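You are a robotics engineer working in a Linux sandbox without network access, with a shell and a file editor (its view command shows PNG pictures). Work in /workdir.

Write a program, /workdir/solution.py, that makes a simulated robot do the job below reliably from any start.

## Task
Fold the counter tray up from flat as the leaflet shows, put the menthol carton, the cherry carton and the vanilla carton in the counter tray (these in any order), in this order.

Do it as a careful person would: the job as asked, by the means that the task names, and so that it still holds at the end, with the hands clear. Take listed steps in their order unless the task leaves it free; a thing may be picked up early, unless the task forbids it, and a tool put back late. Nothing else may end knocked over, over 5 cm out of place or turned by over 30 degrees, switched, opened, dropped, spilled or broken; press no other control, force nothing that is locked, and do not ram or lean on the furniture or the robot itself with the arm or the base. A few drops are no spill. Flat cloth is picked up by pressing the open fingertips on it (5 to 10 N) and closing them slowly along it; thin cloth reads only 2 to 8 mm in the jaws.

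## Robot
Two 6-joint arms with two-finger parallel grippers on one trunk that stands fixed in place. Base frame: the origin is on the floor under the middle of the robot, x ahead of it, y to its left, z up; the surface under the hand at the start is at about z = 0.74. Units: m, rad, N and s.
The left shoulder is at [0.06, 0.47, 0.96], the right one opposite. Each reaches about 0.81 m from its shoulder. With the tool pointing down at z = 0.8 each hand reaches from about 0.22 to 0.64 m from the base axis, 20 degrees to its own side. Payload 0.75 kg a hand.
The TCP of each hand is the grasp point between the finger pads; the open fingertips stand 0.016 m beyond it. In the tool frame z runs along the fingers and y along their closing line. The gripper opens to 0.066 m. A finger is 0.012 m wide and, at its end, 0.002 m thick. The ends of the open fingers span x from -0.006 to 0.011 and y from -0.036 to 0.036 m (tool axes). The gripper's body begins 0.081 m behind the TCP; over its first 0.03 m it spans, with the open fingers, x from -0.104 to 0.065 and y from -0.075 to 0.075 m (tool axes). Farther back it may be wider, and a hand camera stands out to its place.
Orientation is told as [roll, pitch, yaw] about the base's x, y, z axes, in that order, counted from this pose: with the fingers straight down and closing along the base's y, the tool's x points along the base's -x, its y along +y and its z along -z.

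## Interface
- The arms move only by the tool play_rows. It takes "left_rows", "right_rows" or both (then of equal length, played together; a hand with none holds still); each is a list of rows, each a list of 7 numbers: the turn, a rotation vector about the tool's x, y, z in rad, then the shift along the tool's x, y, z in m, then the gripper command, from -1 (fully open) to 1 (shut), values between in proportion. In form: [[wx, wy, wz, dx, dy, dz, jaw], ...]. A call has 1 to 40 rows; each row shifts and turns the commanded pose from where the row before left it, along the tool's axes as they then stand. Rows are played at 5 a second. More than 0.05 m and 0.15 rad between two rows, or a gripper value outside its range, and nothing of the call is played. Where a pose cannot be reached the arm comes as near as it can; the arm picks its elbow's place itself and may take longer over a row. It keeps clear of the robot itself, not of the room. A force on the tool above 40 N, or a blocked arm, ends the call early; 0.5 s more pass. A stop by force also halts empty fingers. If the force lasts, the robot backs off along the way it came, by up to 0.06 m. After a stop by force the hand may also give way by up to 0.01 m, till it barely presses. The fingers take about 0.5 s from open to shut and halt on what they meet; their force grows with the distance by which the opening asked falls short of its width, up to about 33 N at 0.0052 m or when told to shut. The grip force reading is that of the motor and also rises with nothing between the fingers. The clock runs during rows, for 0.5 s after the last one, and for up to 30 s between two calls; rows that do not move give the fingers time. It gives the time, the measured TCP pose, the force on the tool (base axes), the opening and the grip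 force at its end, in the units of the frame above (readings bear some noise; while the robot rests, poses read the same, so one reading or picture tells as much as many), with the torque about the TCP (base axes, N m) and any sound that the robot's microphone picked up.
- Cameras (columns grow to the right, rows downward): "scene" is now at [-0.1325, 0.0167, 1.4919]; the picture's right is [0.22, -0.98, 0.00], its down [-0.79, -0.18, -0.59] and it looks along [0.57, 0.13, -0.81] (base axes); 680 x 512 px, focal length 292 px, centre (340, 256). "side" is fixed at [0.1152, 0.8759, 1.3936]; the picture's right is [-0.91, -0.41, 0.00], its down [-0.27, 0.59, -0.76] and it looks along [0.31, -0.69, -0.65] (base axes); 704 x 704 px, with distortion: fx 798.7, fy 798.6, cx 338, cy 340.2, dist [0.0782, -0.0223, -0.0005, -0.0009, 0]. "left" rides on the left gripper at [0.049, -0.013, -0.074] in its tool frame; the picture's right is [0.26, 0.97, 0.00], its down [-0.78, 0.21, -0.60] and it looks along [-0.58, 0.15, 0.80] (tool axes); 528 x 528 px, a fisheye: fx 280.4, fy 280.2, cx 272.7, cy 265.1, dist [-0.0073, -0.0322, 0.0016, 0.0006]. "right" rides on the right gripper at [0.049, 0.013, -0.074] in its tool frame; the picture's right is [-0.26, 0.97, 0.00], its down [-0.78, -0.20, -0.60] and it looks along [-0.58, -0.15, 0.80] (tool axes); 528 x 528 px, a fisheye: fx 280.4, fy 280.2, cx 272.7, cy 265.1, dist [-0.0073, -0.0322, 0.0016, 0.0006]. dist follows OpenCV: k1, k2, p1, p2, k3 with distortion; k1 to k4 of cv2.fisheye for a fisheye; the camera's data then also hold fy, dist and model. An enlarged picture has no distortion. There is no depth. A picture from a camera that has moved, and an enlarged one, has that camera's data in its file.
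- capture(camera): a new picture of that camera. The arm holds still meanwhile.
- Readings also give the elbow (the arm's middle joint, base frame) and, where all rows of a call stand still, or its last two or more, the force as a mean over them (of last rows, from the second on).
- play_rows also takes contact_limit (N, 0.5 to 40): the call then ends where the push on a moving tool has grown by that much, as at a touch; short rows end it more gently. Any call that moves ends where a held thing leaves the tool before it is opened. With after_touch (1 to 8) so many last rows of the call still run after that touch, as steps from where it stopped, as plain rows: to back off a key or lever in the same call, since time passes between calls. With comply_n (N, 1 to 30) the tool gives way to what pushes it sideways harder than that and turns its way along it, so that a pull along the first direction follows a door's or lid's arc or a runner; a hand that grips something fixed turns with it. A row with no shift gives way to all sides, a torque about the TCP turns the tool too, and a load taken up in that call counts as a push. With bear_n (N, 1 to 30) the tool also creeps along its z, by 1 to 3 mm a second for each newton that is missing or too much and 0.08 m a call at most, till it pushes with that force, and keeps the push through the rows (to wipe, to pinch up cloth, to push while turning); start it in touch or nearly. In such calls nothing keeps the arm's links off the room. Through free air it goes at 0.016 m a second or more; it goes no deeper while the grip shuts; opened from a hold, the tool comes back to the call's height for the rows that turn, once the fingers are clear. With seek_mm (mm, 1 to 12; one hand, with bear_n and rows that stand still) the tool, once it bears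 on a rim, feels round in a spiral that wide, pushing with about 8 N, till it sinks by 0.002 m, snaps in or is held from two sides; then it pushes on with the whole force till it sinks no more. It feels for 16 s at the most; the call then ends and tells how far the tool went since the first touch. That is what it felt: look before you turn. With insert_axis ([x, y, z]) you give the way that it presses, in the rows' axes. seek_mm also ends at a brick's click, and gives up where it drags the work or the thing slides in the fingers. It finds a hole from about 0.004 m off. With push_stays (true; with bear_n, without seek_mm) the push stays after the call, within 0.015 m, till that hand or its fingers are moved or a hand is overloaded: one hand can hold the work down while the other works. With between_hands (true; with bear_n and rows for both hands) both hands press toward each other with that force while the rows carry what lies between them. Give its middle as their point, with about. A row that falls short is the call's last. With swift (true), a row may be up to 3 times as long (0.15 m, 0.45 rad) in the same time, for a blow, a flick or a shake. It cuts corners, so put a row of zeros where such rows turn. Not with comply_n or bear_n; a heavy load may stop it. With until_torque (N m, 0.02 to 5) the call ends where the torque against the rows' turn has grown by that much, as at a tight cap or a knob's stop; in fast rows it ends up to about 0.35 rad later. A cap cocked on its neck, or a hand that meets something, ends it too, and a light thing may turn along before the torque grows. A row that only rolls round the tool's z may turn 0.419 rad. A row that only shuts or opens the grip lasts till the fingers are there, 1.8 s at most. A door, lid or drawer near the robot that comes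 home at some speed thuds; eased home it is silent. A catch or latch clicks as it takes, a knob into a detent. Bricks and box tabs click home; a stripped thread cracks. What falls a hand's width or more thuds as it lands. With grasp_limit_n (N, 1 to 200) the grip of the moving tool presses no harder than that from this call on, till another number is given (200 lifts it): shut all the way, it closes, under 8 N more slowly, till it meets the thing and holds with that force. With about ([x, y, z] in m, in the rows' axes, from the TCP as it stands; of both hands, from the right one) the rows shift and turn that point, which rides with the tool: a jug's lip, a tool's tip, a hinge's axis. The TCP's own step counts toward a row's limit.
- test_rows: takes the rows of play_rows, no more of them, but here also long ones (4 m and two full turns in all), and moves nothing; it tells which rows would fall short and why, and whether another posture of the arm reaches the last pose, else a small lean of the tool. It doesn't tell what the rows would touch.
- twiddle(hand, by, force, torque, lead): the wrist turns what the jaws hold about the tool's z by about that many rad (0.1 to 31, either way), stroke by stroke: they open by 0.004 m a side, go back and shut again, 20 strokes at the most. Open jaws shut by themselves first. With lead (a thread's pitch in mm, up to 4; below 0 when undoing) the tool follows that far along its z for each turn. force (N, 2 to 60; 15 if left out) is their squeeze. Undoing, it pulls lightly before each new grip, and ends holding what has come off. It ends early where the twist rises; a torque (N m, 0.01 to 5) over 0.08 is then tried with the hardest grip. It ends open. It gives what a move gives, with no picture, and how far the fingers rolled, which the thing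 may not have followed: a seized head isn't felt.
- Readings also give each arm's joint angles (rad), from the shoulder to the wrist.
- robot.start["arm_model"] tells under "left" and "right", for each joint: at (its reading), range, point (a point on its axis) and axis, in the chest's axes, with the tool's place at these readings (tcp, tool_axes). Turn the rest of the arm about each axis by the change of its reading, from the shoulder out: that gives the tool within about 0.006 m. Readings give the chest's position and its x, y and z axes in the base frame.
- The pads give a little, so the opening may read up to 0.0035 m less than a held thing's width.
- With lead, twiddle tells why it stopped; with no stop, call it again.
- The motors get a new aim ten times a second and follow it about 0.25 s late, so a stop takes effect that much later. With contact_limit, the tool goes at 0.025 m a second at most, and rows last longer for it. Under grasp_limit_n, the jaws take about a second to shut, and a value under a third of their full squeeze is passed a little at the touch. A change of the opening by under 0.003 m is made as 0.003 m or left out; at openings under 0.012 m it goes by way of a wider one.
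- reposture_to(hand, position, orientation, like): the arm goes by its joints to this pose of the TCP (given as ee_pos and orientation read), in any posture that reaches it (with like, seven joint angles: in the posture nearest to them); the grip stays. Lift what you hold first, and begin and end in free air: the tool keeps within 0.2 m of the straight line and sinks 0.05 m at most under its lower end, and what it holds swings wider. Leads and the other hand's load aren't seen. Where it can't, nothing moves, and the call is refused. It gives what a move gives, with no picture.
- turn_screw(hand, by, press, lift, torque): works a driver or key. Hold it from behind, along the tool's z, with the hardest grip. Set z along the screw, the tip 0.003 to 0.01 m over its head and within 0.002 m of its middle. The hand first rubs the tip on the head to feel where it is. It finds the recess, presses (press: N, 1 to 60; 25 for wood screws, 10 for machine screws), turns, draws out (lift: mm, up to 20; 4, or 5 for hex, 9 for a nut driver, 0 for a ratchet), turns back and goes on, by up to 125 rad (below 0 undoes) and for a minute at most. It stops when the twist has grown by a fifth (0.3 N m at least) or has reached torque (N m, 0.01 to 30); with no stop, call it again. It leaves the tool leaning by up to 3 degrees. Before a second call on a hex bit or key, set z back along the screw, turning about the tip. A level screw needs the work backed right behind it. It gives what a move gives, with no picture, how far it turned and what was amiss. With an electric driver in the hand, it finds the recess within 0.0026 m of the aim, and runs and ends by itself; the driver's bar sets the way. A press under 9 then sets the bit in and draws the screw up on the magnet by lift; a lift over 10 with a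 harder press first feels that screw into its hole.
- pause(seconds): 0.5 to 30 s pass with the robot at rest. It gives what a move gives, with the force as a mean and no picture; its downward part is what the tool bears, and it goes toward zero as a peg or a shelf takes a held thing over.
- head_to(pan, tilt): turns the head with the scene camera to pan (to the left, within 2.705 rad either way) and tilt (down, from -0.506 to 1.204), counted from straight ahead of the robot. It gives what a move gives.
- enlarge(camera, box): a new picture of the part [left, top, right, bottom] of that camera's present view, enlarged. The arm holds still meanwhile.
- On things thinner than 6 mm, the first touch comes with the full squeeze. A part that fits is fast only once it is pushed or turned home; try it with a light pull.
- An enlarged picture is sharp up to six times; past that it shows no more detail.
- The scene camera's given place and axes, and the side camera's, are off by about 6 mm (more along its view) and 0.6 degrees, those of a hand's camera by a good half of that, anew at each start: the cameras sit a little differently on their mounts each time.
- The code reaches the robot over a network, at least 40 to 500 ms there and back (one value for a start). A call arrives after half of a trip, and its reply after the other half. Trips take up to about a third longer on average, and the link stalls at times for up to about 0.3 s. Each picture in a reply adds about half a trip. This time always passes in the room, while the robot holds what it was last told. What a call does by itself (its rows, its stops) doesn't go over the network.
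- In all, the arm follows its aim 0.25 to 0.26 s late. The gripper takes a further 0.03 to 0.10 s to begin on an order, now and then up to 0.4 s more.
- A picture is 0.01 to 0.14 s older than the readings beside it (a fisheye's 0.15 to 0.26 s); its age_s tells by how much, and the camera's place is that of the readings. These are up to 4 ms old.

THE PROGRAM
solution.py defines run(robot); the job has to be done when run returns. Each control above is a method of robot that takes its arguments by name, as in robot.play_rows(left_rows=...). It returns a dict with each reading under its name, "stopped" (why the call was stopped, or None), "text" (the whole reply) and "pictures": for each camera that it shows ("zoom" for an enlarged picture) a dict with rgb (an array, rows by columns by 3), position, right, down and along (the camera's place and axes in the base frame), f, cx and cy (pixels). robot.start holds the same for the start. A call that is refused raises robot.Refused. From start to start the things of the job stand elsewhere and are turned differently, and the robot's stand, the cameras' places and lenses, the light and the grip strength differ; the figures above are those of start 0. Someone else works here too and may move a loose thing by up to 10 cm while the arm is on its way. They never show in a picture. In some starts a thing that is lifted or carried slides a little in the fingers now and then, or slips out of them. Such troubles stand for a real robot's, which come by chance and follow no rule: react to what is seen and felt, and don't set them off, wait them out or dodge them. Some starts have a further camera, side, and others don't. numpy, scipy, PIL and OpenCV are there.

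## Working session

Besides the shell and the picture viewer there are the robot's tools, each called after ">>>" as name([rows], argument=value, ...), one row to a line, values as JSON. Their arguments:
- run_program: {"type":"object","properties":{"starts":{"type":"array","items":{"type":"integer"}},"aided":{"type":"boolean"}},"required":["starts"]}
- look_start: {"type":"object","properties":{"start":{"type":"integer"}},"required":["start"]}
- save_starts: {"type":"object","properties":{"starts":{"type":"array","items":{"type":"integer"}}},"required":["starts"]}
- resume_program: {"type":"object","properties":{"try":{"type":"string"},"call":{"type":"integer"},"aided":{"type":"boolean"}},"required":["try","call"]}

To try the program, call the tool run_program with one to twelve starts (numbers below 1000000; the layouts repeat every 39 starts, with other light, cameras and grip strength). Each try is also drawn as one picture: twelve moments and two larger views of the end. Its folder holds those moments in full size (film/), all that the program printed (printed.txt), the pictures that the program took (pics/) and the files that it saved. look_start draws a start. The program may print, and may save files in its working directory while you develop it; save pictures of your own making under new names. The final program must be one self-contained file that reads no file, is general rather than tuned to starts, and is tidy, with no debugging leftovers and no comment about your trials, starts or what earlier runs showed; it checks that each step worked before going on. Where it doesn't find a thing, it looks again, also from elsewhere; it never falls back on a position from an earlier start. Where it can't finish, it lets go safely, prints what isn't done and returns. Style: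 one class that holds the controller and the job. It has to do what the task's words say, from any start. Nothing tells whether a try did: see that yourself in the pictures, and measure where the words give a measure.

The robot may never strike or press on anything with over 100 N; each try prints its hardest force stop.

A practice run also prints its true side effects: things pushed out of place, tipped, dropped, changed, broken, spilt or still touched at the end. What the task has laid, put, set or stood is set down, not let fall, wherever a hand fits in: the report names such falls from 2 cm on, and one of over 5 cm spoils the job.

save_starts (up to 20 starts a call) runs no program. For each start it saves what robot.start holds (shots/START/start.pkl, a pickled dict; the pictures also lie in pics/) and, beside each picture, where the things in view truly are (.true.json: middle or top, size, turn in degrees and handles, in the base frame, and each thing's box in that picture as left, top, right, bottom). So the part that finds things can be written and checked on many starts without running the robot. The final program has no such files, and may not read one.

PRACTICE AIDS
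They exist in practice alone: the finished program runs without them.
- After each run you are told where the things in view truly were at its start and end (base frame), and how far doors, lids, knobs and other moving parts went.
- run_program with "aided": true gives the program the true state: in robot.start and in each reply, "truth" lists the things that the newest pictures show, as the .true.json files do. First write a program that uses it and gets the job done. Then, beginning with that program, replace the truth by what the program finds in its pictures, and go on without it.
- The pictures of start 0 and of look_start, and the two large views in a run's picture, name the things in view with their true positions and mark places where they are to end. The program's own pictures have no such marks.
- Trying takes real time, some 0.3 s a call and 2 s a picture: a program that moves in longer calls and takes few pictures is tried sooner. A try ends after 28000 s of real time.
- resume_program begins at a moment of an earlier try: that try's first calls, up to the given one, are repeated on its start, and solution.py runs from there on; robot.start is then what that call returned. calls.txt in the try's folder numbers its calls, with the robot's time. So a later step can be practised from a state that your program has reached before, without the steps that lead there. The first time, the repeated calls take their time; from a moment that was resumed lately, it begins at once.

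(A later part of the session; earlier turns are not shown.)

View /workdir/runs/022_start33/film.png

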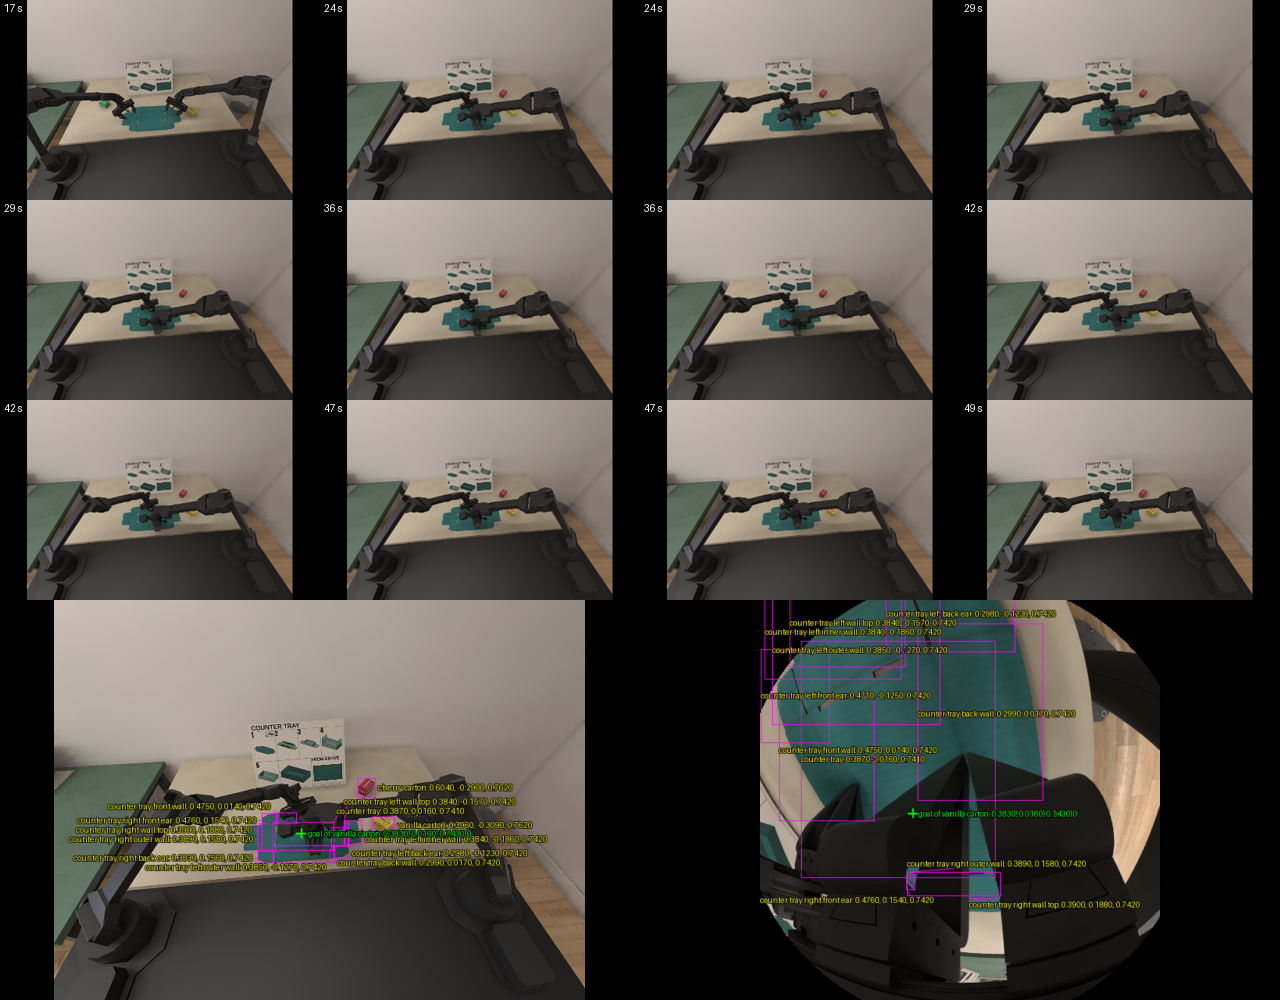

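```bash
cd /workdir; ls; cat ctl.py
```

```text
an1.py
an2.py
an3.py
an4.py
an5.py
an6.py
an7.py
cal.pkl
ctl.py
e1.py
e10.py
e11.py
e12.py
e13.py
e14.py
e15.py
e2.py
e3.py
e4.py
e5.py
e6.py
e7.py
e8.py
e9.py
geo.py
kin.py
lastrun.sh
lib0.py
mk.py
mont.py
ortho.py
patch_log.py
pics
poses.pkl
runs
shots
solution.py
start0
summ.py
v
vis0.py
from scipy.optimize import least_squares
Z=np.array([0,0,1.]); TABLE=0.74
def grav(h,q):
    def E(q):
        p,R,e,w=fk(h,q); return 9.81*(0.8*e[2]*0.6+0.9*(e[2]+w[2])/2+0.9*(w+0.085*R[:,2]-0.012*R[:,0])[2])
    e0=E(q); return np.array([(E(q+d*1e-6)-e0)/1e-6 for d in np.eye(6)])
def jac(h,q):
    p,R,_,_=fk(h,q); J=[]
    for d in np.eye(6):
        p2,R2,_,_=fk(h,q+d*1e-6); W=R2@R.T; J.append(np.r_[p2-p,W[2,1],W[0,2],W[1,0]]/1e-6)
    return np.array(J).T
def finger_edges(gap):
    P=[];T=[];N=[]; y=gap/2
    for sg in(-1,1):
        for p0,d,ts,n in (((.008,y+.0021,.01575),(.204,.422,-1),np.linspace(.003,.028,12),(0,1,0)),((.008,y,.01575),(-.0098,0,0),np.linspace(.2,.8,5),(0,-1,0)),((-.0018,y,.01575),(-.352,.096,-1),np.linspace(.004,.05,12),(0,-1,0))):
            for k in ts: P.append((np.array(p0)+k*np.array(d))*[1,sg,1]); T.append(unit(d)*[1,sg,1]); N.append(np.array(n)*[1,sg,1])
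    return np.array(P),np.array(T),np.array(N)
def fit_mount(pic,gap,c,Rc):
    P,T,N=finger_edges(gap); L=cv2.GaussianBlur(pic['rgb'].astype('f4').max(2),(0,0),0.7); x=np.zeros(6)
    px=lambda P,x:proj(pic,(P-c-x[:3])@(rv(x[3:])@Rc))
    Pi=np.zeros((6,6)); Pi[:3,:3]=Rc@np.diag(1/np.array([.003,.003,.006])**2)@Rc.T; Pi[3:,3:]=np.eye(3)/.004**2
    for rg in (25,20,12,8,4,3):
        uv=px(P,x); t=px(P+T*1e-4,x)-uv; t/=np.linalg.norm(t,axis=1)[:,None]; n=np.c_[t[:,1],-t[:,0]]; n*=np.sign(((px(P+N*1e-4,x)-uv)*n).sum(1))[:,None]
        s=np.arange(-rg-3,rg+3.1,0.5); a=np.nan_to_num(samp(L,uv[:,None]+s[None,:,None]*n[:,None]))
        g=(a[:,8:-4]-a[:,4:-8])*(a[:,:-12]<75); ss=s[6:-6]; k=np.clip(g.argmax(1),2,len(ss)-3); i=np.arange(len(k))
        ww=np.stack([g[i,k+d] for d in range(-2,3)],1); ww=np.maximum(ww-0.6*ww.max(1,keepdims=True),0)+1e-9
        tg=uv+(ss[k]+0.5*(ww*np.arange(-2,3)).sum(1)/ww.sum(1))[:,None]*n; ok=g[i,k]>15; sc=max(0.5,rg/8)
        for it in range(3):
            res=lambda x:((px(P,x)-tg)*n).sum(1)/sc
            r=res(x); J=np.column_stack([(res(x+d*1e-6)-r)/1e-6 for d in np.eye(6)]); w=ok/(1+r*r)
            H=J.T@(J*w[:,None])+Pi; x=x-np.linalg.solve(H,J.T@(w*r)+Pi@x)
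    return x,H,int((ok&(np.abs(r)<2)).sum())
class Stop(Exception): pass
class Arm:
    def __init__(s,h,start):
        s.h=h; s.off=np.zeros(6); s.mx=np.zeros(6); s.jaw=-1.
        p,R=np.array(start[h+'_ee_pos']),rpy2R(start[h+'_orientation']); c,Rc=cam_of(start['pictures'][h])
        s.mount=(R.T@(c-p),R.T@Rc); s.read(start); s.qc=s.q.copy(); s.qd=s.q.copy()
        s.bias=np.array([[0,0,0,3,2,-2],[0]*6],float).T*1e-3
        s.cov=np.array([np.diag([a,b])**2 for a,b in zip((2,3,3,3,3,4),(1,2,1.5,1,1,1))])*1e-6
    def read(s,r):
        h=s.h; s.rp,s.rR=np.array(r[h+'_ee_pos']),rpy2R(r[h+'_orientation']); s.q=ik(h,s.rp,s.rR); s.gap=r[h+'_finger_gap']; s.F=np.array(r[h+'_force']); s.grip=r[h+'_finger_force']
    def pose(s,q=None): return fk(s.h,(s.q if q is None else q)+s.off)[:2]
    def want(s): return s.pose(s.qd)
    def cam(s,q=None,off=None,mx=None):
        mx=s.mx if mx is None else mx
        p,R=fk(s.h,(s.q if q is None else q)+(s.off if off is None else off))[:2]
        return p+R@(s.mount[0]+mx[:3]),R@rv(mx[3:])@s.mount[1]
    def band(s,q,tau=0):
        G=grav(s.h,q)+tau
        return (np.array([7,2.8,2.2,9,8,30])*G)*1e-3+s.bias[:,0],(np.array([3,10,3,3,4,3])+np.array([1,1.3,1.1,1,1,0])*np.abs(G))*1e-3+s.bias[:,1]
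    def plan(s,path,free):
        q=(s.q if free else s.qd).copy(); qc=s.qc.copy(); rows=[]; s.run=np.zeros(6); s.travel=0
        for p,R,jaw,*ex in path:
            qd=ik(s.h,p,R)
            if qd is None: raise Stop('out of reach %s %s'%(s.h,p))
            qd=qd-s.off; tau=jac(s.h,qd).T@np.r_[ex[0],np.cross(ex[1]-p,ex[0])] if ex else np.zeros(6)
            c,f=s.band(qd,tau); d=qd-q; d=np.where(np.abs(d)>4e-4,d,(tau-getattr(s,'tau',0))*1e-3*(np.abs(tau-getattr(s,'tau',0))>0.4)); s.tau=tau; mv=np.abs(d)>4e-4; s.travel+=np.abs(d).max()
            s.run=np.where(mv,np.where(d*s.run>0,s.run+d,d),s.run)
            q=np.where(mv,qd,q); qn=np.where(mv,qd+c+np.sign(d)*f,np.clip(qc,q+c-f,q+c+f))
            if (qn>QHI).any() or (qn<QLO).any(): print('LIMIT',s.h,qn); qn=np.clip(qn,QLO,QHI)
            rows.append((qn,jaw)); qc=qn
        s.qd=qd
        return rows
    def learn(s):
        c,f=s.band(s.q); e=s.qc-s.q; s.res=e-c-np.sign(s.run)*f
        for j in range(6):
            s.cov[j,0,0]+=min(s.travel,1)*0.003**2
            if abs(s.run[j])>0.012 and abs(s.res[j])<0.02:
                a=np.array([1,np.sign(s.run[j])]); k=s.cov[j]@a/(a@s.cov[j]@a+0.002**2); s.bias[j]+=k*s.res[j]; s.cov[j]-=np.outer(k,a@s.cov[j])
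def lin(a,b,jaw,step=0.03,astep=0.11,n=None):
    w=logR(a[1].T@b[1]); n=n or max(1,int(np.ceil(max(np.linalg.norm(b[0]-a[0])/step,np.linalg.norm(w)/astep))))
    return [(a[0]+(b[0]-a[0])*k/n,a[1]@rv(w*k/n),jaw) for k in range(1,n+1)]
def jaw_of(gap): return float(np.clip(1-2*gap/0.066,-1,1))
def tcp(tip,R,y=0.): return np.asarray(tip)-R@[0.003,y,0.01575]
class Ctl:
    def __init__(s,robot,state=None):
        s.r=robot; s.truth=robot.start.get('truth'); s.last=robot.start
        s.n=0
        if state:
            s.__dict__.update(state); s.arm={}
            for h,d in state['arm'].items(): s.arm[h]=Arm.__new__(Arm); s.arm[h].__dict__.update(d)
            return
        s.pics={c:{**p,'rgb':np.zeros(p['rgb'].shape[:2]+(0,))} for c,p in robot.start['pictures'].items()}
        s.arm={h:Arm(h,robot.start) for h in SG}; s.views=[]; s.mfit={}
        for h,a in s.arm.items():
            x,H,n=fit_mount(robot.start['pictures'][h],a.gap,*a.mount); a.mx=x; s.mfit[h]=(x,np.linalg.cholesky(H).T); print('mount',h,np.round(x*1e3,1),n)
        for h,a in s.arm.items():
            p=np.array([0.34,-0.25*SG[h],1.02]); a.qc=ik(h,p,R0)
            s.upd(robot.reposture_to(hand=h,position=p.tolist(),orientation=[0,0,0],like=np.insert(a.qc,2,0).tolist())); a.qd=a.q.copy()
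    def mark(s,tag): s.save(f'state_{tag}.pkl'); print('MARK',tag,s.n)
    def save(s,name='state.pkl'):
        d={k:v for k,v in s.__dict__.items() if k not in('r','truth','last','arm')}; d['arm']={h:a.__dict__ for h,a in s.arm.items()}; pickle.dump(d,open(name,'wb'))
    def upd(s,r):
        s.n+=1
        if 'left_ee_pos' in r:
            s.last=r
            for a in s.arm.values(): a.read(r)
        s.truth=r.get('truth')
        for l in r['text'].split('\n'):
            if not l.startswith(('t:','left_','right_','chest','head pan','left joints allow','right joints allow','taken','stops so far')) and 'times; it has' not in l: print('   >>',l)
        return r
    def play(s,paths,free=True,**kw):
        n=max(len(v) for v in paths.values()); P={h:s.arm[h].plan(list(v)+[v[-1]]*(n-len(v)),free) for h,v in paths.items()}
        rows={h:[] for h in P}; prev={h:s.arm[h].qc for h in P}
        for k in range(n):
            A={h:fk(h,prev[h])[:2] for h in P}; B={h:fk(h,P[h][k][0])[:2] for h in P}; m=max(len(lin(A[h],B[h],0,0.049,0.148)) for h in P)
            for h in P:
                p,R=A[h]
                for p2,R2,j in lin(A[h],B[h],P[h][k][1],n=m): rows[h].append([*map(float,logR(R.T@R2)),*map(float,R.T@(p2-p)),float(j)]); p,R=p2,R2
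                prev[h]=P[h][k][0]; s.arm[h].jaw=P[h][k][1]
        for h in P: s.arm[h].qc=prev[h]
        for i in range(0,len(rows[h]),40):
            r=s.upd(s.r.play_rows(**{h+'_rows':rr[i:i+40] for h,rr in rows.items()},**kw))
            if r['stopped']:
                for h in P: a=s.arm[h]; a.qc=a.q.copy(); a.qd=a.q.copy(); a.tau=0
                return r
        if free:
            for h in P: s.arm[h].learn()
        return r
    def to(s,h,p=None,R=None,jaw=None,step=0.03,astep=0.11,n=None):
        a=s.arm[h]; w=a.want(); return lin(w,(w[0] if p is None else np.asarray(p,float),w[1] if R is None else R),a.jaw if jaw is None else jaw,step,astep,n)
    def jto(s,h,p,R,jaw=None):
        a=s.arm[h]; q0=a.qd+a.off; q1=ik(h,p,R); n=int(np.ceil(np.abs(q1-q0).max()/0.09))+1; w=a.want()[0]
        return [(w+(p-w)*k/n,fk(h,q0+(q1-q0)*k/n)[1],a.jaw if jaw is None else jaw) for k in range(1,n+1)]
    def go(s,h,p=None,R=None,jaw=None,step=0.03,astep=0.11,n=None,free=True,**kw): return s.play({h:s.to(h,p,R,jaw,step,astep,n)},free,**kw)
    def cap(s,c): return s.upd(s.r.capture(camera=c))['pictures'][c]
    def zoom(s,c,box): return s.upd(s.r.enlarge(camera=c,box=[int(b) for b in box]))['pictures']['zoom']
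    thing=Bot.thing; angles=Bot.angles; zoom_at=Bot.zoom_at
    def show(s,tag,hs=SG):
        o=f'{tag} t={s.last["t"]}'
        for h in hs:
            a=s.arm[h]; p,R=a.pose(); c,C=a.want(); tip=s.loc(p+R@[0.003,0,0.01575])*1e3
            o+=f' | {h[0]} tip={np.round(tip,1)} e={np.round((p-c)*1000,1)} a={np.degrees(np.linalg.norm(logR(R@C.T))):.1f} F={a.F} g={a.gap*1e3:.1f} {a.grip}'
        print(o)
    def W(s,u,v,z): return np.array([s.tray[0],s.tray[1],TABLE])+Rz(s.tray[2])@[u,v,z]
    def D(s,u,v,z): return Rz(s.tray[2])@[u,v,z]
    def loc(s,p): return Rz(s.tray[2]).T@(p-s.W(0,0,0))
    def view(s,h):
        pic=s.cap(h); a=s.arm[h]; c,Rc=a.cam(); T=Rz(s.tray[2])
        c2,R2,n,med,sd=fit_flat(pic,s.loc(c),T.T@Rc); print('view',h,n,round(med,2),np.round((c2-s.loc(c))*1e3,1))
        if n>90: s.views.append((h,a.q.copy(),c2,R2))
    def solve(s):
        def f(x):
            o=[]; T=Rz(x[26]); C=np.array([x[24],x[25],TABLE])
            for h,q,c,Rc in s.views:
                k=12*(h=='right'); p,R=s.arm[h].cam(q,x[k:k+6],x[k+6:k+12]); o+=[*(T.T@(p-C)-c)/0.001,*logR(T.T@R@Rc.T)/0.004]
            for k,h in zip((0,12),SG): o+=[*x[k:k+6]/np.array([.015,.015,.015,.04,.04,.04]),*s.mfit[h][1]@(x[k+6:k+12]-s.mfit[h][0])]
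            return np.r_[o,(x[24:]-s.tray)/0.02]
        r=least_squares(f,np.r_[np.concatenate([np.r_[a.off,a.mx] for a in s.arm.values()]),s.tray]); x=r.x
        for k,a in zip((0,12),s.arm.values()): a.off=x[k:k+6]; a.mx=x[k+6:k+12]; print('off',np.round(np.degrees(a.off),2),np.round(a.mx*1e3,1))
        s.tray=x[24:]; print('tray',s.tray,'res',np.round(r.fun[:6*len(s.views)].reshape(-1,6).std(0),2))
    def calibrate(s):
        t=s.thing('counter tray'); s.tray=np.array([*t['centre'][:2],np.radians(t['yaw'])%np.pi])
        for u,v,z,yaw,tilt in ((0.15,0,0.13,0,0.1),(0.14,0.03,0.09,0.8,0.3),(0.15,-0.03,0.1,1.6,0.1),(0.15,0.03,0.1,-0.5,0.3)):
            s.play({h:s.jto(h,s.W(-SG[h]*u,v,z),Rx(SG[h]*tilt)@Rz(SG[h]*yaw)@R0) for h in SG}); s.show('cal')
            for h in SG: s.view(h)
            s.solve()
    def touch(s,h,z,n=0,step=0.001):
        """lower until the hand stops following"""
        a=s.arm[h]; p=a.want()[0]; F0=a.F[2]
        for i in range(15):
            s.go(h,p-Z*step*(i+1),free=False); s.show('  touch',[h])
            if a.F[2]-F0>z: return
    def press(s,h,tip,R,F,y=0.,jaw=None):
        a=s.arm[h]; s.go(h,tcp(tip+Z*0.008,R,y),R,jaw,step=0.012)
        s.go(h,tcp(tip-Z*0.003,R,y),R,step=0.004,free=False); s.show('  touch',[h])
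        a.qd=a.q.copy(); p,R=a.pose(); pt=p+R@[0.003,y,0.01575]
        s.play({h:[(p,R,a.jaw,-Z*F*k,pt) for k in (0.5,1)]},free=False); s.show('  press',[h])
        return pt
    def tray_now(s):
        t=s.thing('counter tray'); return np.array([*t['centre'][:2],np.radians(t['yaw'])%np.pi])

def run(robot):
    try: job(Ctl(robot,STATE))
    except Stop as e: print('STOP',e)
```

```bash
cd /workdir; cat lib0.py kin.py vis0.py patch_log.py mk.py; cat e13.py e14.py e15.py
```

```text
import numpy as np, time, json, pickle
from scipy.spatial.transform import Rotation as Rot
np.set_printoptions(precision=4, suppress=True, linewidth=200)
R0=np.diag([-1.,1,-1])
def rpy2R(o): return Rot.from_euler('xyz',o).as_matrix()@R0
def R2rpy(R): return Rot.from_matrix(R@R0).as_euler('xyz')
def rv(v): return Rot.from_rotvec(v).as_matrix()
def logR(R): return Rot.from_matrix(R).as_rotvec()
def unit(v): v=np.asarray(v,float); return v/np.linalg.norm(v)
def frame(z,y):
    z=unit(z); y=np.asarray(y,float); y=unit(y-z*(y@z)); return np.column_stack([np.cross(y,z),y,z])
class Bot:
    def __init__(s,robot):
        s.r=robot; s.last=robot.start; s.truth=robot.start.get('truth')
        s.cmd={h:s.pose(h) for h in ('left','right')}
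        s.jaw={h:1-2*s.last[h+'_finger_gap']/0.066 for h in s.cmd}
        s.jaw={h:float(np.clip(v,-1,1)) for h,v in s.jaw.items()}
    def pose(s,h): return np.array(s.last[h+'_ee_pos']),rpy2R(s.last[h+'_orientation'])
    def upd(s,r):
        if 'left_ee_pos' in r: s.last=r
        s.truth=r.get('truth')
        for l in r['text'].split('\n'):
            if not l.startswith(('t:','left_','right_','chest','head pan','left joints allow','right joints allow','taken','stops so far')) and 'times; it has' not in l: print('   >>',l)
        return r
    def show(s,tag,hs=('left','right')):
        o=f'{tag} t={s.last["t"]}'
        for h in hs:
            p,R=s.pose(h); c,C=s.cmd[h]
            o+=f' | {h[0]} p={p} e={np.round((p-c)*1000,1)} a={np.round(np.degrees(logR(R@C.T)),1)} F={s.last[h+"_force"]} g={s.last[h+"_finger_gap"]}'
        print(o)
    def play(s,paths,**kw):
        n=max(len(v) for v in paths.values())
        rows={}
        for h,v in paths.items():
            v=list(v)+[v[-1]]*(n-len(v)); p,R=s.cmd[h]; rr=[]
            for q,Q,j in v:
                rr.append([*map(float,logR(R.T@Q)),*map(float,R.T@(q-p)),float(j)]); p,R=q,Q
            rows[h]=rr; s.cmd[h]=(p,R); s.jaw[h]=v[-1][2]
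        for i in range(0,n,40):
            r=s.upd(s.r.play_rows(**{h+'_rows':rr[i:i+40] for h,rr in rows.items()},**kw))
            if r['stopped']: break
        return r
    def line(s,h,p=None,R=None,jaw=None,step=0.03,astep=0.12,n=None,frm=None):
        p0,Q0=(frm or s.cmd[h])[:2]; p=p0 if p is None else np.asarray(p,float); R=Q0 if R is None else R
        jaw=s.jaw[h] if jaw is None else jaw
        w=logR(Q0.T@R)
        n=n or max(1,int(np.ceil(max(np.linalg.norm(p-p0)/step,np.linalg.norm(w)/astep))))
        return [(p0+(p-p0)*k/n,Q0@rv(w*k/n),jaw) for k in range(1,n+1)]
    def go(s,h,p=None,R=None,jaw=None,step=0.03,astep=0.12,n=None,**kw):
        return s.play({h:s.line(h,p,R,jaw,step,astep,n)},**kw)
    def cap(s,c): return s.upd(s.r.capture(camera=c))['pictures'][c]
    def zoom(s,c,box): return s.upd(s.r.enlarge(camera=c,box=[int(b) for b in box]))['pictures']['zoom']
    def thing(s,n):
        for t in s.truth or []:
            if t['name']==n: return t
    def angles(s):
        t=s.thing('counter tray')
        return ((str(t['centre'])+f" yaw {t['yaw']} tilt {t['tilt']} ") if t else '')+' '.join(''.join(w[0] for w in t['name'].split()[2:])+f"={t['now']:.0f}" for t in sorted(s.truth,key=lambda t:t['name']) if 'now' in t)
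    def zoom_at(s,c,p,half):
        pic=s.r.start['pictures'].get(c) if not hasattr(s,'pics') or c not in s.pics else s.pics[c]
        d=np.asarray(p)-pic['position']; z=d@pic['along']
        x=pic['cx']+pic['f']*(d@pic['right'])/z; y=pic['cy']+pic['f']*(d@pic['down'])/z; w=pic['f']*half/z
        H,W=pic['rgb'].shape[:2]
        return s.zoom(c,[max(0,x-w),max(0,y-w*H/W),min(W,x+w),min(H,y+w*H/W)])
def Rx(a): c,s=np.cos(a),np.sin(a); return np.array([[1,0,0],[0,c,-s],[0,s,c]])
def Ry(a): c,s=np.cos(a),np.sin(a); return np.array([[c,0,s],[0,1,0],[-s,0,c]])
def Rz(a): c,s=np.cos(a),np.sin(a); return np.array([[c,-s,0],[s,c,0],[0,0,1]])
SG={'left':-1,'right':1}
L1=np.hypot(0.3,0.06); A1=np.arctan2(0.06,0.3); L2=0.3; L3=0.2
PERM=np.array([[0,0,1],[0,1,0],[-1,0,0.]])
QLO=np.array([-3.054,-1.815,0.035,-3.054,-1.83,-3.054]); QHI=np.array([3.054,1.2217,3.107,3.054,2.199,3.054])
def shoulder(h): return np.array([0.06,-0.47*SG[h],0.96])
def fk(h,q):
    s=SG[h]; A=Rz(s*q[0]); e=shoulder(h)+A@Ry(q[1]+A1)@[0,0,L1]; F=A@Ry(q[1]+q[2]-np.pi/2); w=e+F[:,0]*L2
    R=F@Rx(s*q[3])@Ry(q[4])@Rx(s*q[5])@PERM
    return w+L3*R[:,2],R,e,w
def ik(h,p,R):
    s=SG[h]; w=p-L3*R[:,2]-shoulder(h); az=np.arctan2(w[1],w[0]); r=np.hypot(w[0],w[1]); d=np.hypot(r,w[2])
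    if d>L1+L2-1e-4: return None
    el=np.arctan2(w[2],r); q2=np.pi/2-el-np.arccos((L1**2+d*d-L2**2)/(2*L1*d))-A1
    pit=-el+np.arccos((L2**2+d*d-L1**2)/(2*L2*d))
    G=(Rz(az)@Ry(pit)).T@R@PERM.T
    return np.array([s*az,q2,pit-q2+np.pi/2,s*np.arctan2(G[1,0],-G[2,0]),np.arccos(np.clip(G[0,0],-1,1)),s*np.arctan2(G[0,1],G[0,2])])
def q6(q7): return np.delete(np.array(q7),2)
import cv2
from scipy import ndimage as ndi
def cam_of(pic):
    return np.array(pic['position'],float), Rot.from_matrix(np.column_stack([pic['right'],pic['down'],pic['along']])).as_matrix()
def proj(pic,X):
    """camera-frame points to pixels"""
    f=pic['f']; fy=pic.get('fy',f); m=pic.get('model')
    if m=='fisheye':
        r=np.hypot(X[:,0],X[:,1])+1e-12; th=np.arctan2(r,X[:,2]); k=pic['dist']; t2=th*th
        s=th*(1+t2*(k[0]+t2*(k[1]+t2*(k[2]+t2*k[3]))))/r
        x,y=X[:,0]*s,X[:,1]*s
    else:
        x,y=X[:,0]/X[:,2],X[:,1]/X[:,2]
        if m=='radial':
            k=pic['dist']; r2=x*x+y*y; s=1+k[0]*r2+k[1]*r2*r2+k[4]*r2**3
            x,y=x*s+2*k[2]*x*y+k[3]*(r2+2*x*x),y*s+k[2]*(r2+2*y*y)+2*k[3]*x*y
    return np.column_stack([pic['cx']+f*x,pic['cy']+fy*y])
QUAD=np.array([(0,115),(112.45,115),(112.45,113),(144,111),(168.9,97.3),(168.9,68.3),(168.9,59.3),(226,56.3),(226,0)])/1000
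SLOT=np.array([(106.2,19.8),(106.2,45.4),(110.8,45.4),(110.8,19.8),(106.2,19.8)])/1000
def outline(step=0.004):
    P=[];N=[]
    for poly,sg in ((QUAD,1),(SLOT,-1)):
        for a,b in zip(poly[:-1],poly[1:]):
            L=np.linalg.norm(b-a); n=int(L/step)
            d=(b-a)/L
            for k in range(n):
                p=a+(b-a)*(k+0.5)/n
                if p[0]>0.225 and 0.018<p[1]<0.047: continue
                for su in(1,-1):
                    for sv in(1,-1):
                        P.append([su*p[0],sv*p[1],0.003]); N.append([-su*d[1]*sg,sv*d[0]*sg,0])
    return np.array(P),np.array(N)
def samp(im,uv): return ndi.map_coordinates(im,[uv[...,1],uv[...,0]],order=1,mode='constant',cval=np.nan)
def fit_flat(pic,c,Rc,ranges=(30,20,12,8,5,4,3,3),dbg=None):
    """camera pose (c,Rc) in the tray frame"""
    rgb=pic['rgb'].astype('f4'); T=cv2.GaussianBlur(rgb[...,1]-rgb[...,0],(0,0),0.8); L=cv2.GaussianBlur(rgb.mean(2),(0,0),0.8)
    P,N=outline()
    lvl=np.percentile(T[T>15],50) if (T>15).sum()>100 else 30; tab=np.percentile(L,80)
    for rg in ranges:
        X=(P-c)@Rc; uv=proj(pic,X); tn=np.cross(N,[0,0,1]); t=proj(pic,(P+tn*1e-3-c)@Rc)-uv; t/=np.linalg.norm(t,axis=1)[:,None]
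        n=np.column_stack([t[:,1],-t[:,0]]); n*=np.sign(((proj(pic,(P+N*1e-3-c)@Rc)-uv)*n).sum(1))[:,None]
        s=np.arange(-rg-4,rg+4.1,0.5); S=uv[:,None]+s[None,:,None]*n[:,None]
        a=samp(T,S); l=samp(L,S)
        g=np.nan_to_num(a[:,6:-10]-a[:,10:-6]); ok=(a[:,:-16]>0.5*lvl)&(np.maximum(l[:,16:],l[:,13:-3])>0.6*tab)
        g=g*ok; ss=s[8:-8]
        k=np.argmax(g*(1-0.3*np.abs(ss)/rg),1); i=np.arange(len(k)); good=(g[i,k]>0.35*lvl)&(k>0)&(k<len(ss)-1)&(X[:,2]>0.25*np.linalg.norm(X,axis=1))
        km=np.clip(k,2,len(ss)-3); ww=np.stack([g[i,km+d] for d in range(-2,3)],1); ww=np.maximum(ww-0.6*ww.max(1,keepdims=True),0)+1e-9
        off=ss[km]+0.5*(ww*np.arange(-2,3)).sum(1)/ww.sum(1)
        tgt=uv+off[:,None]*n
        for it in range(3):
            res=lambda d:((proj(pic,(P[good]-c-d[:3])@(rv(d[3:])@Rc))-tgt[good])*n[good]).sum(1)
            r=res(np.zeros(6)); J=np.column_stack([(res(np.eye(6)[j]*1e-5)-r)/1e-5 for j in range(6)])
            sc=max(0.5,rg/5); w=1/(1+(r/sc)**2)
            H=J.T@(J*w[:,None])/sc**2+np.diag([1/0.01**2]*3+[1/0.05**2]*3)
            d=-np.linalg.solve(H,J.T@(w*r)/sc**2); c=c+d[:3]; Rc=rv(d[3:])@Rc
    if dbg is not None:
        im=pic['rgb'][...,::-1].copy()
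        for p,g_ in zip(proj(pic,(P-c)@Rc),good): cv2.circle(im,tuple(np.round(p).astype(int).tolist()),1,(0,0,255) if g_ else (255,0,0),-1)
        dbg.append(im)
    return c,Rc,int((np.abs(r)<1.2).sum()),float(np.median(np.abs(r))),np.sqrt(np.diag(np.linalg.inv(H)))
_LOG=open('log.txt','w')
_print=print
def print(*a): _print(*a,file=_LOG,flush=True)
import sys,base64,pickle,glob
# mk.py exp.py [run-prefix tag]
src=''.join(open(f).read() for f in ('patch_log.py','lib0.py','kin.py','vis0.py','ctl.py',sys.argv[1]))
st='None'
if len(sys.argv)>2:
    d=glob.glob(f'runs/{sys.argv[2]}*')[0]; raw=open(f'{d}/state_{sys.argv[3]}.pkl','rb').read(); print(d,'call',pickle.loads(raw)['n'])
    st=f'pickle.loads(__import__("base64").b64decode({base64.b64encode(raw)!r}))'
open('solution.py','w').write(src+f'\nSTATE={st}\n')
def look(b,tag,hs=SG,at=(0,0,0.02),half=0.2):
    b.show(tag,hs); b.zoom_at('side',b.W(*at),half); print('     ',b.angles())
def ori(inward,th,flip,side=0):
    th=np.radians(th); R=frame(inward*np.sin(th)-Z*np.cos(th),inward*np.cos(th)+Z*np.sin(th))
    return (R@Rz(np.pi) if flip else R)@Ry(np.radians(side))
def best(h,p,inward,th):
    qs=[ik(h,p,ori(inward,th,f)) for f in (0,1)]; return int(abs(qs[1][5])<abs(qs[0][5]))
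def pinch(b,h,u,sv):
    a=b.arm[h]; inward=b.D(0,-sv,0); g=0.066; tip=b.W(u,sv*0.053,0.003); fl=best(h,tip+Z*.05,inward,0); sy=-1 if fl else 1
    R=ori(inward,2.3,fl); b.play({h:b.jto(h,tcp(tip+Z*0.07,R,sy*g/2),R,-1)})
    F=34; pt=b.press(h,tip,R,F,sy*g/2)
    p,R=a.want(); b.play({h:[(p,R,1,-Z*F,pt)]*2},free=False,grasp_limit_n=14); look(b,'closed',[h])
    g=a.gap; p,R=a.pose(); a.qd=a.q.copy(); piv=p+R@[0.003,sy*g/2,0.01575]; t0=2.3
    for t in (-8,-14,-20,-26,-32,-38):
        b.play({h:[(tcp(piv,ori(inward,x,fl),sy*g/2),ori(inward,x,fl),1,-Z*F,piv) for x in np.linspace(t0,t,5)[1:]]},free=False); t0=t; look(b,f'arc {t}',[h])
        if a.gap<0.045: break
    p,R=a.want(); b.play({h:[(p+Z*0.002,R,-1)]*2+[(p+Z*0.03,R,-1),(p+Z*0.06,R,-1)]},free=False); look(b,'up',[h])
def job(b):
    b.play({'left':b.jto('left',np.array([0.5,0.45,0.95]),R0)})
    pinch(b,'right',-0.07,1); b.mark('p1')
def look(b,tag,hs=SG,at=(0,0,0.02),half=0.2):
    b.show(tag,hs); b.zoom_at('side',b.W(*at),half); print('     ',b.angles())
def lean(b,du,dv,y):
    """body leans toward +u by du and +v by dv degrees"""
    return frame(-b.D(np.tan(np.radians(du)),np.tan(np.radians(dv)),1),b.D(*y))
def job(b):
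    b.tray=b.tray+np.array([0.002,0.002,0]); h='right'; a=b.arm[h]
    b.go(h,a.want()[0]+Z*0.07,jaw=-1,step=0.015,grasp_limit_n=200); look(b,'up')
    g=0.04; jw=jaw_of(g); u=-0.05
    R=lean(b,-15,20,(0,1,0)); sy=1
    b.play({h:b.jto(h,tcp(b.W(u,0.128,0.08),R,sy*g/2),R,jw)})
    Rh=lean(b,25,-5,(1,0,0)); b.play({'left':b.jto('left',tcp(b.W(-0.02,-0.04,0.1),Rh),Rh,0.98)}); b.press('left',b.W(-0.02,-0.04,0.003),Rh,20)
    b.go(h,tcp(b.W(u,0.128,0.007),R,sy*g/2),step=0.012); look(b,'beside')
    b.go(h,tcp(b.W(u,0.110,0.008),R,sy*g/2),step=0.005); look(b,'under'); b.mark('under')
    def arc(a0,a1,r=0.044): b.play({h:[(tcp(b.W(u,0.0614+r*np.cos(x)+0.0015*np.sin(x),0.003+r*np.sin(x)),R,sy*g/2),R,jw) for x in np.radians(np.linspace(a0,a1,int(abs(a1-a0)/6)+2)[1:])]},free=False)
    p=5
    for x in (20,30,45,8,45,60,15,60,80,90,25):
        arc(p,x); p=x; look(b,f'push {x}')
    b.mark('w90')
def look(b,tag,hs=SG,at=(0,0.04,0.02),half=0.17):
    b.show(tag,hs); b.zoom_at('side',b.W(*at),half); print('     ',b.angles())
def lean(b,du,dv,y):
    """body leans toward +u by du and +v by dv degrees"""
    return frame(-b.D(np.tan(np.radians(du)),np.tan(np.radians(dv)),1),b.D(*y))
def job(b):
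    h='right'; a=b.arm[h]
    g=0.05; jw=jaw_of(g); u=-0.04
    R=frame(-b.D(0,np.tan(np.radians(10)),1),b.D(0,1,0)); sy=1
    Rh=lean(b,25,-5,(1,0,0))
    b.play({h:b.jto(h,tcp(b.W(u,0.12,0.06),R,sy*g/2),R,jw),'left':b.jto('left',tcp(b.W(u+.01,-0.04,0.1),Rh),Rh,0.98)})
    b.press('left',b.W(u+.01,-0.04,0.003),Rh,30)
    pt=b.press(h,b.W(u,0.12,0),R,3,sy*g/2); look(b,'down'); b.mark('down')
    p,R=a.want(); b.play({h:[(p,R,1,-Z*3,pt)]*2},free=False,grasp_limit_n=12); look(b,'closed')
    p0,R=a.pose(); a.qd=a.q.copy(); L=0.0536
    def arc(a0,a1,N=10): b.play({h:[(p0+b.D(0,L*(np.cos(x)-1),L*np.sin(x)),R,1,b.D(0,-N*np.cos(x),-N*np.sin(x)),p0) for x in np.radians(np.linspace(a0,a1,int(abs(a1-a0)/3)+2)[1:])]},free=False)
    p=0
    for x in (6,12,20,30,40,50,60):
        arc(p,x); p=x; look(b,f'push {x}')
    b.mark('w60')
```

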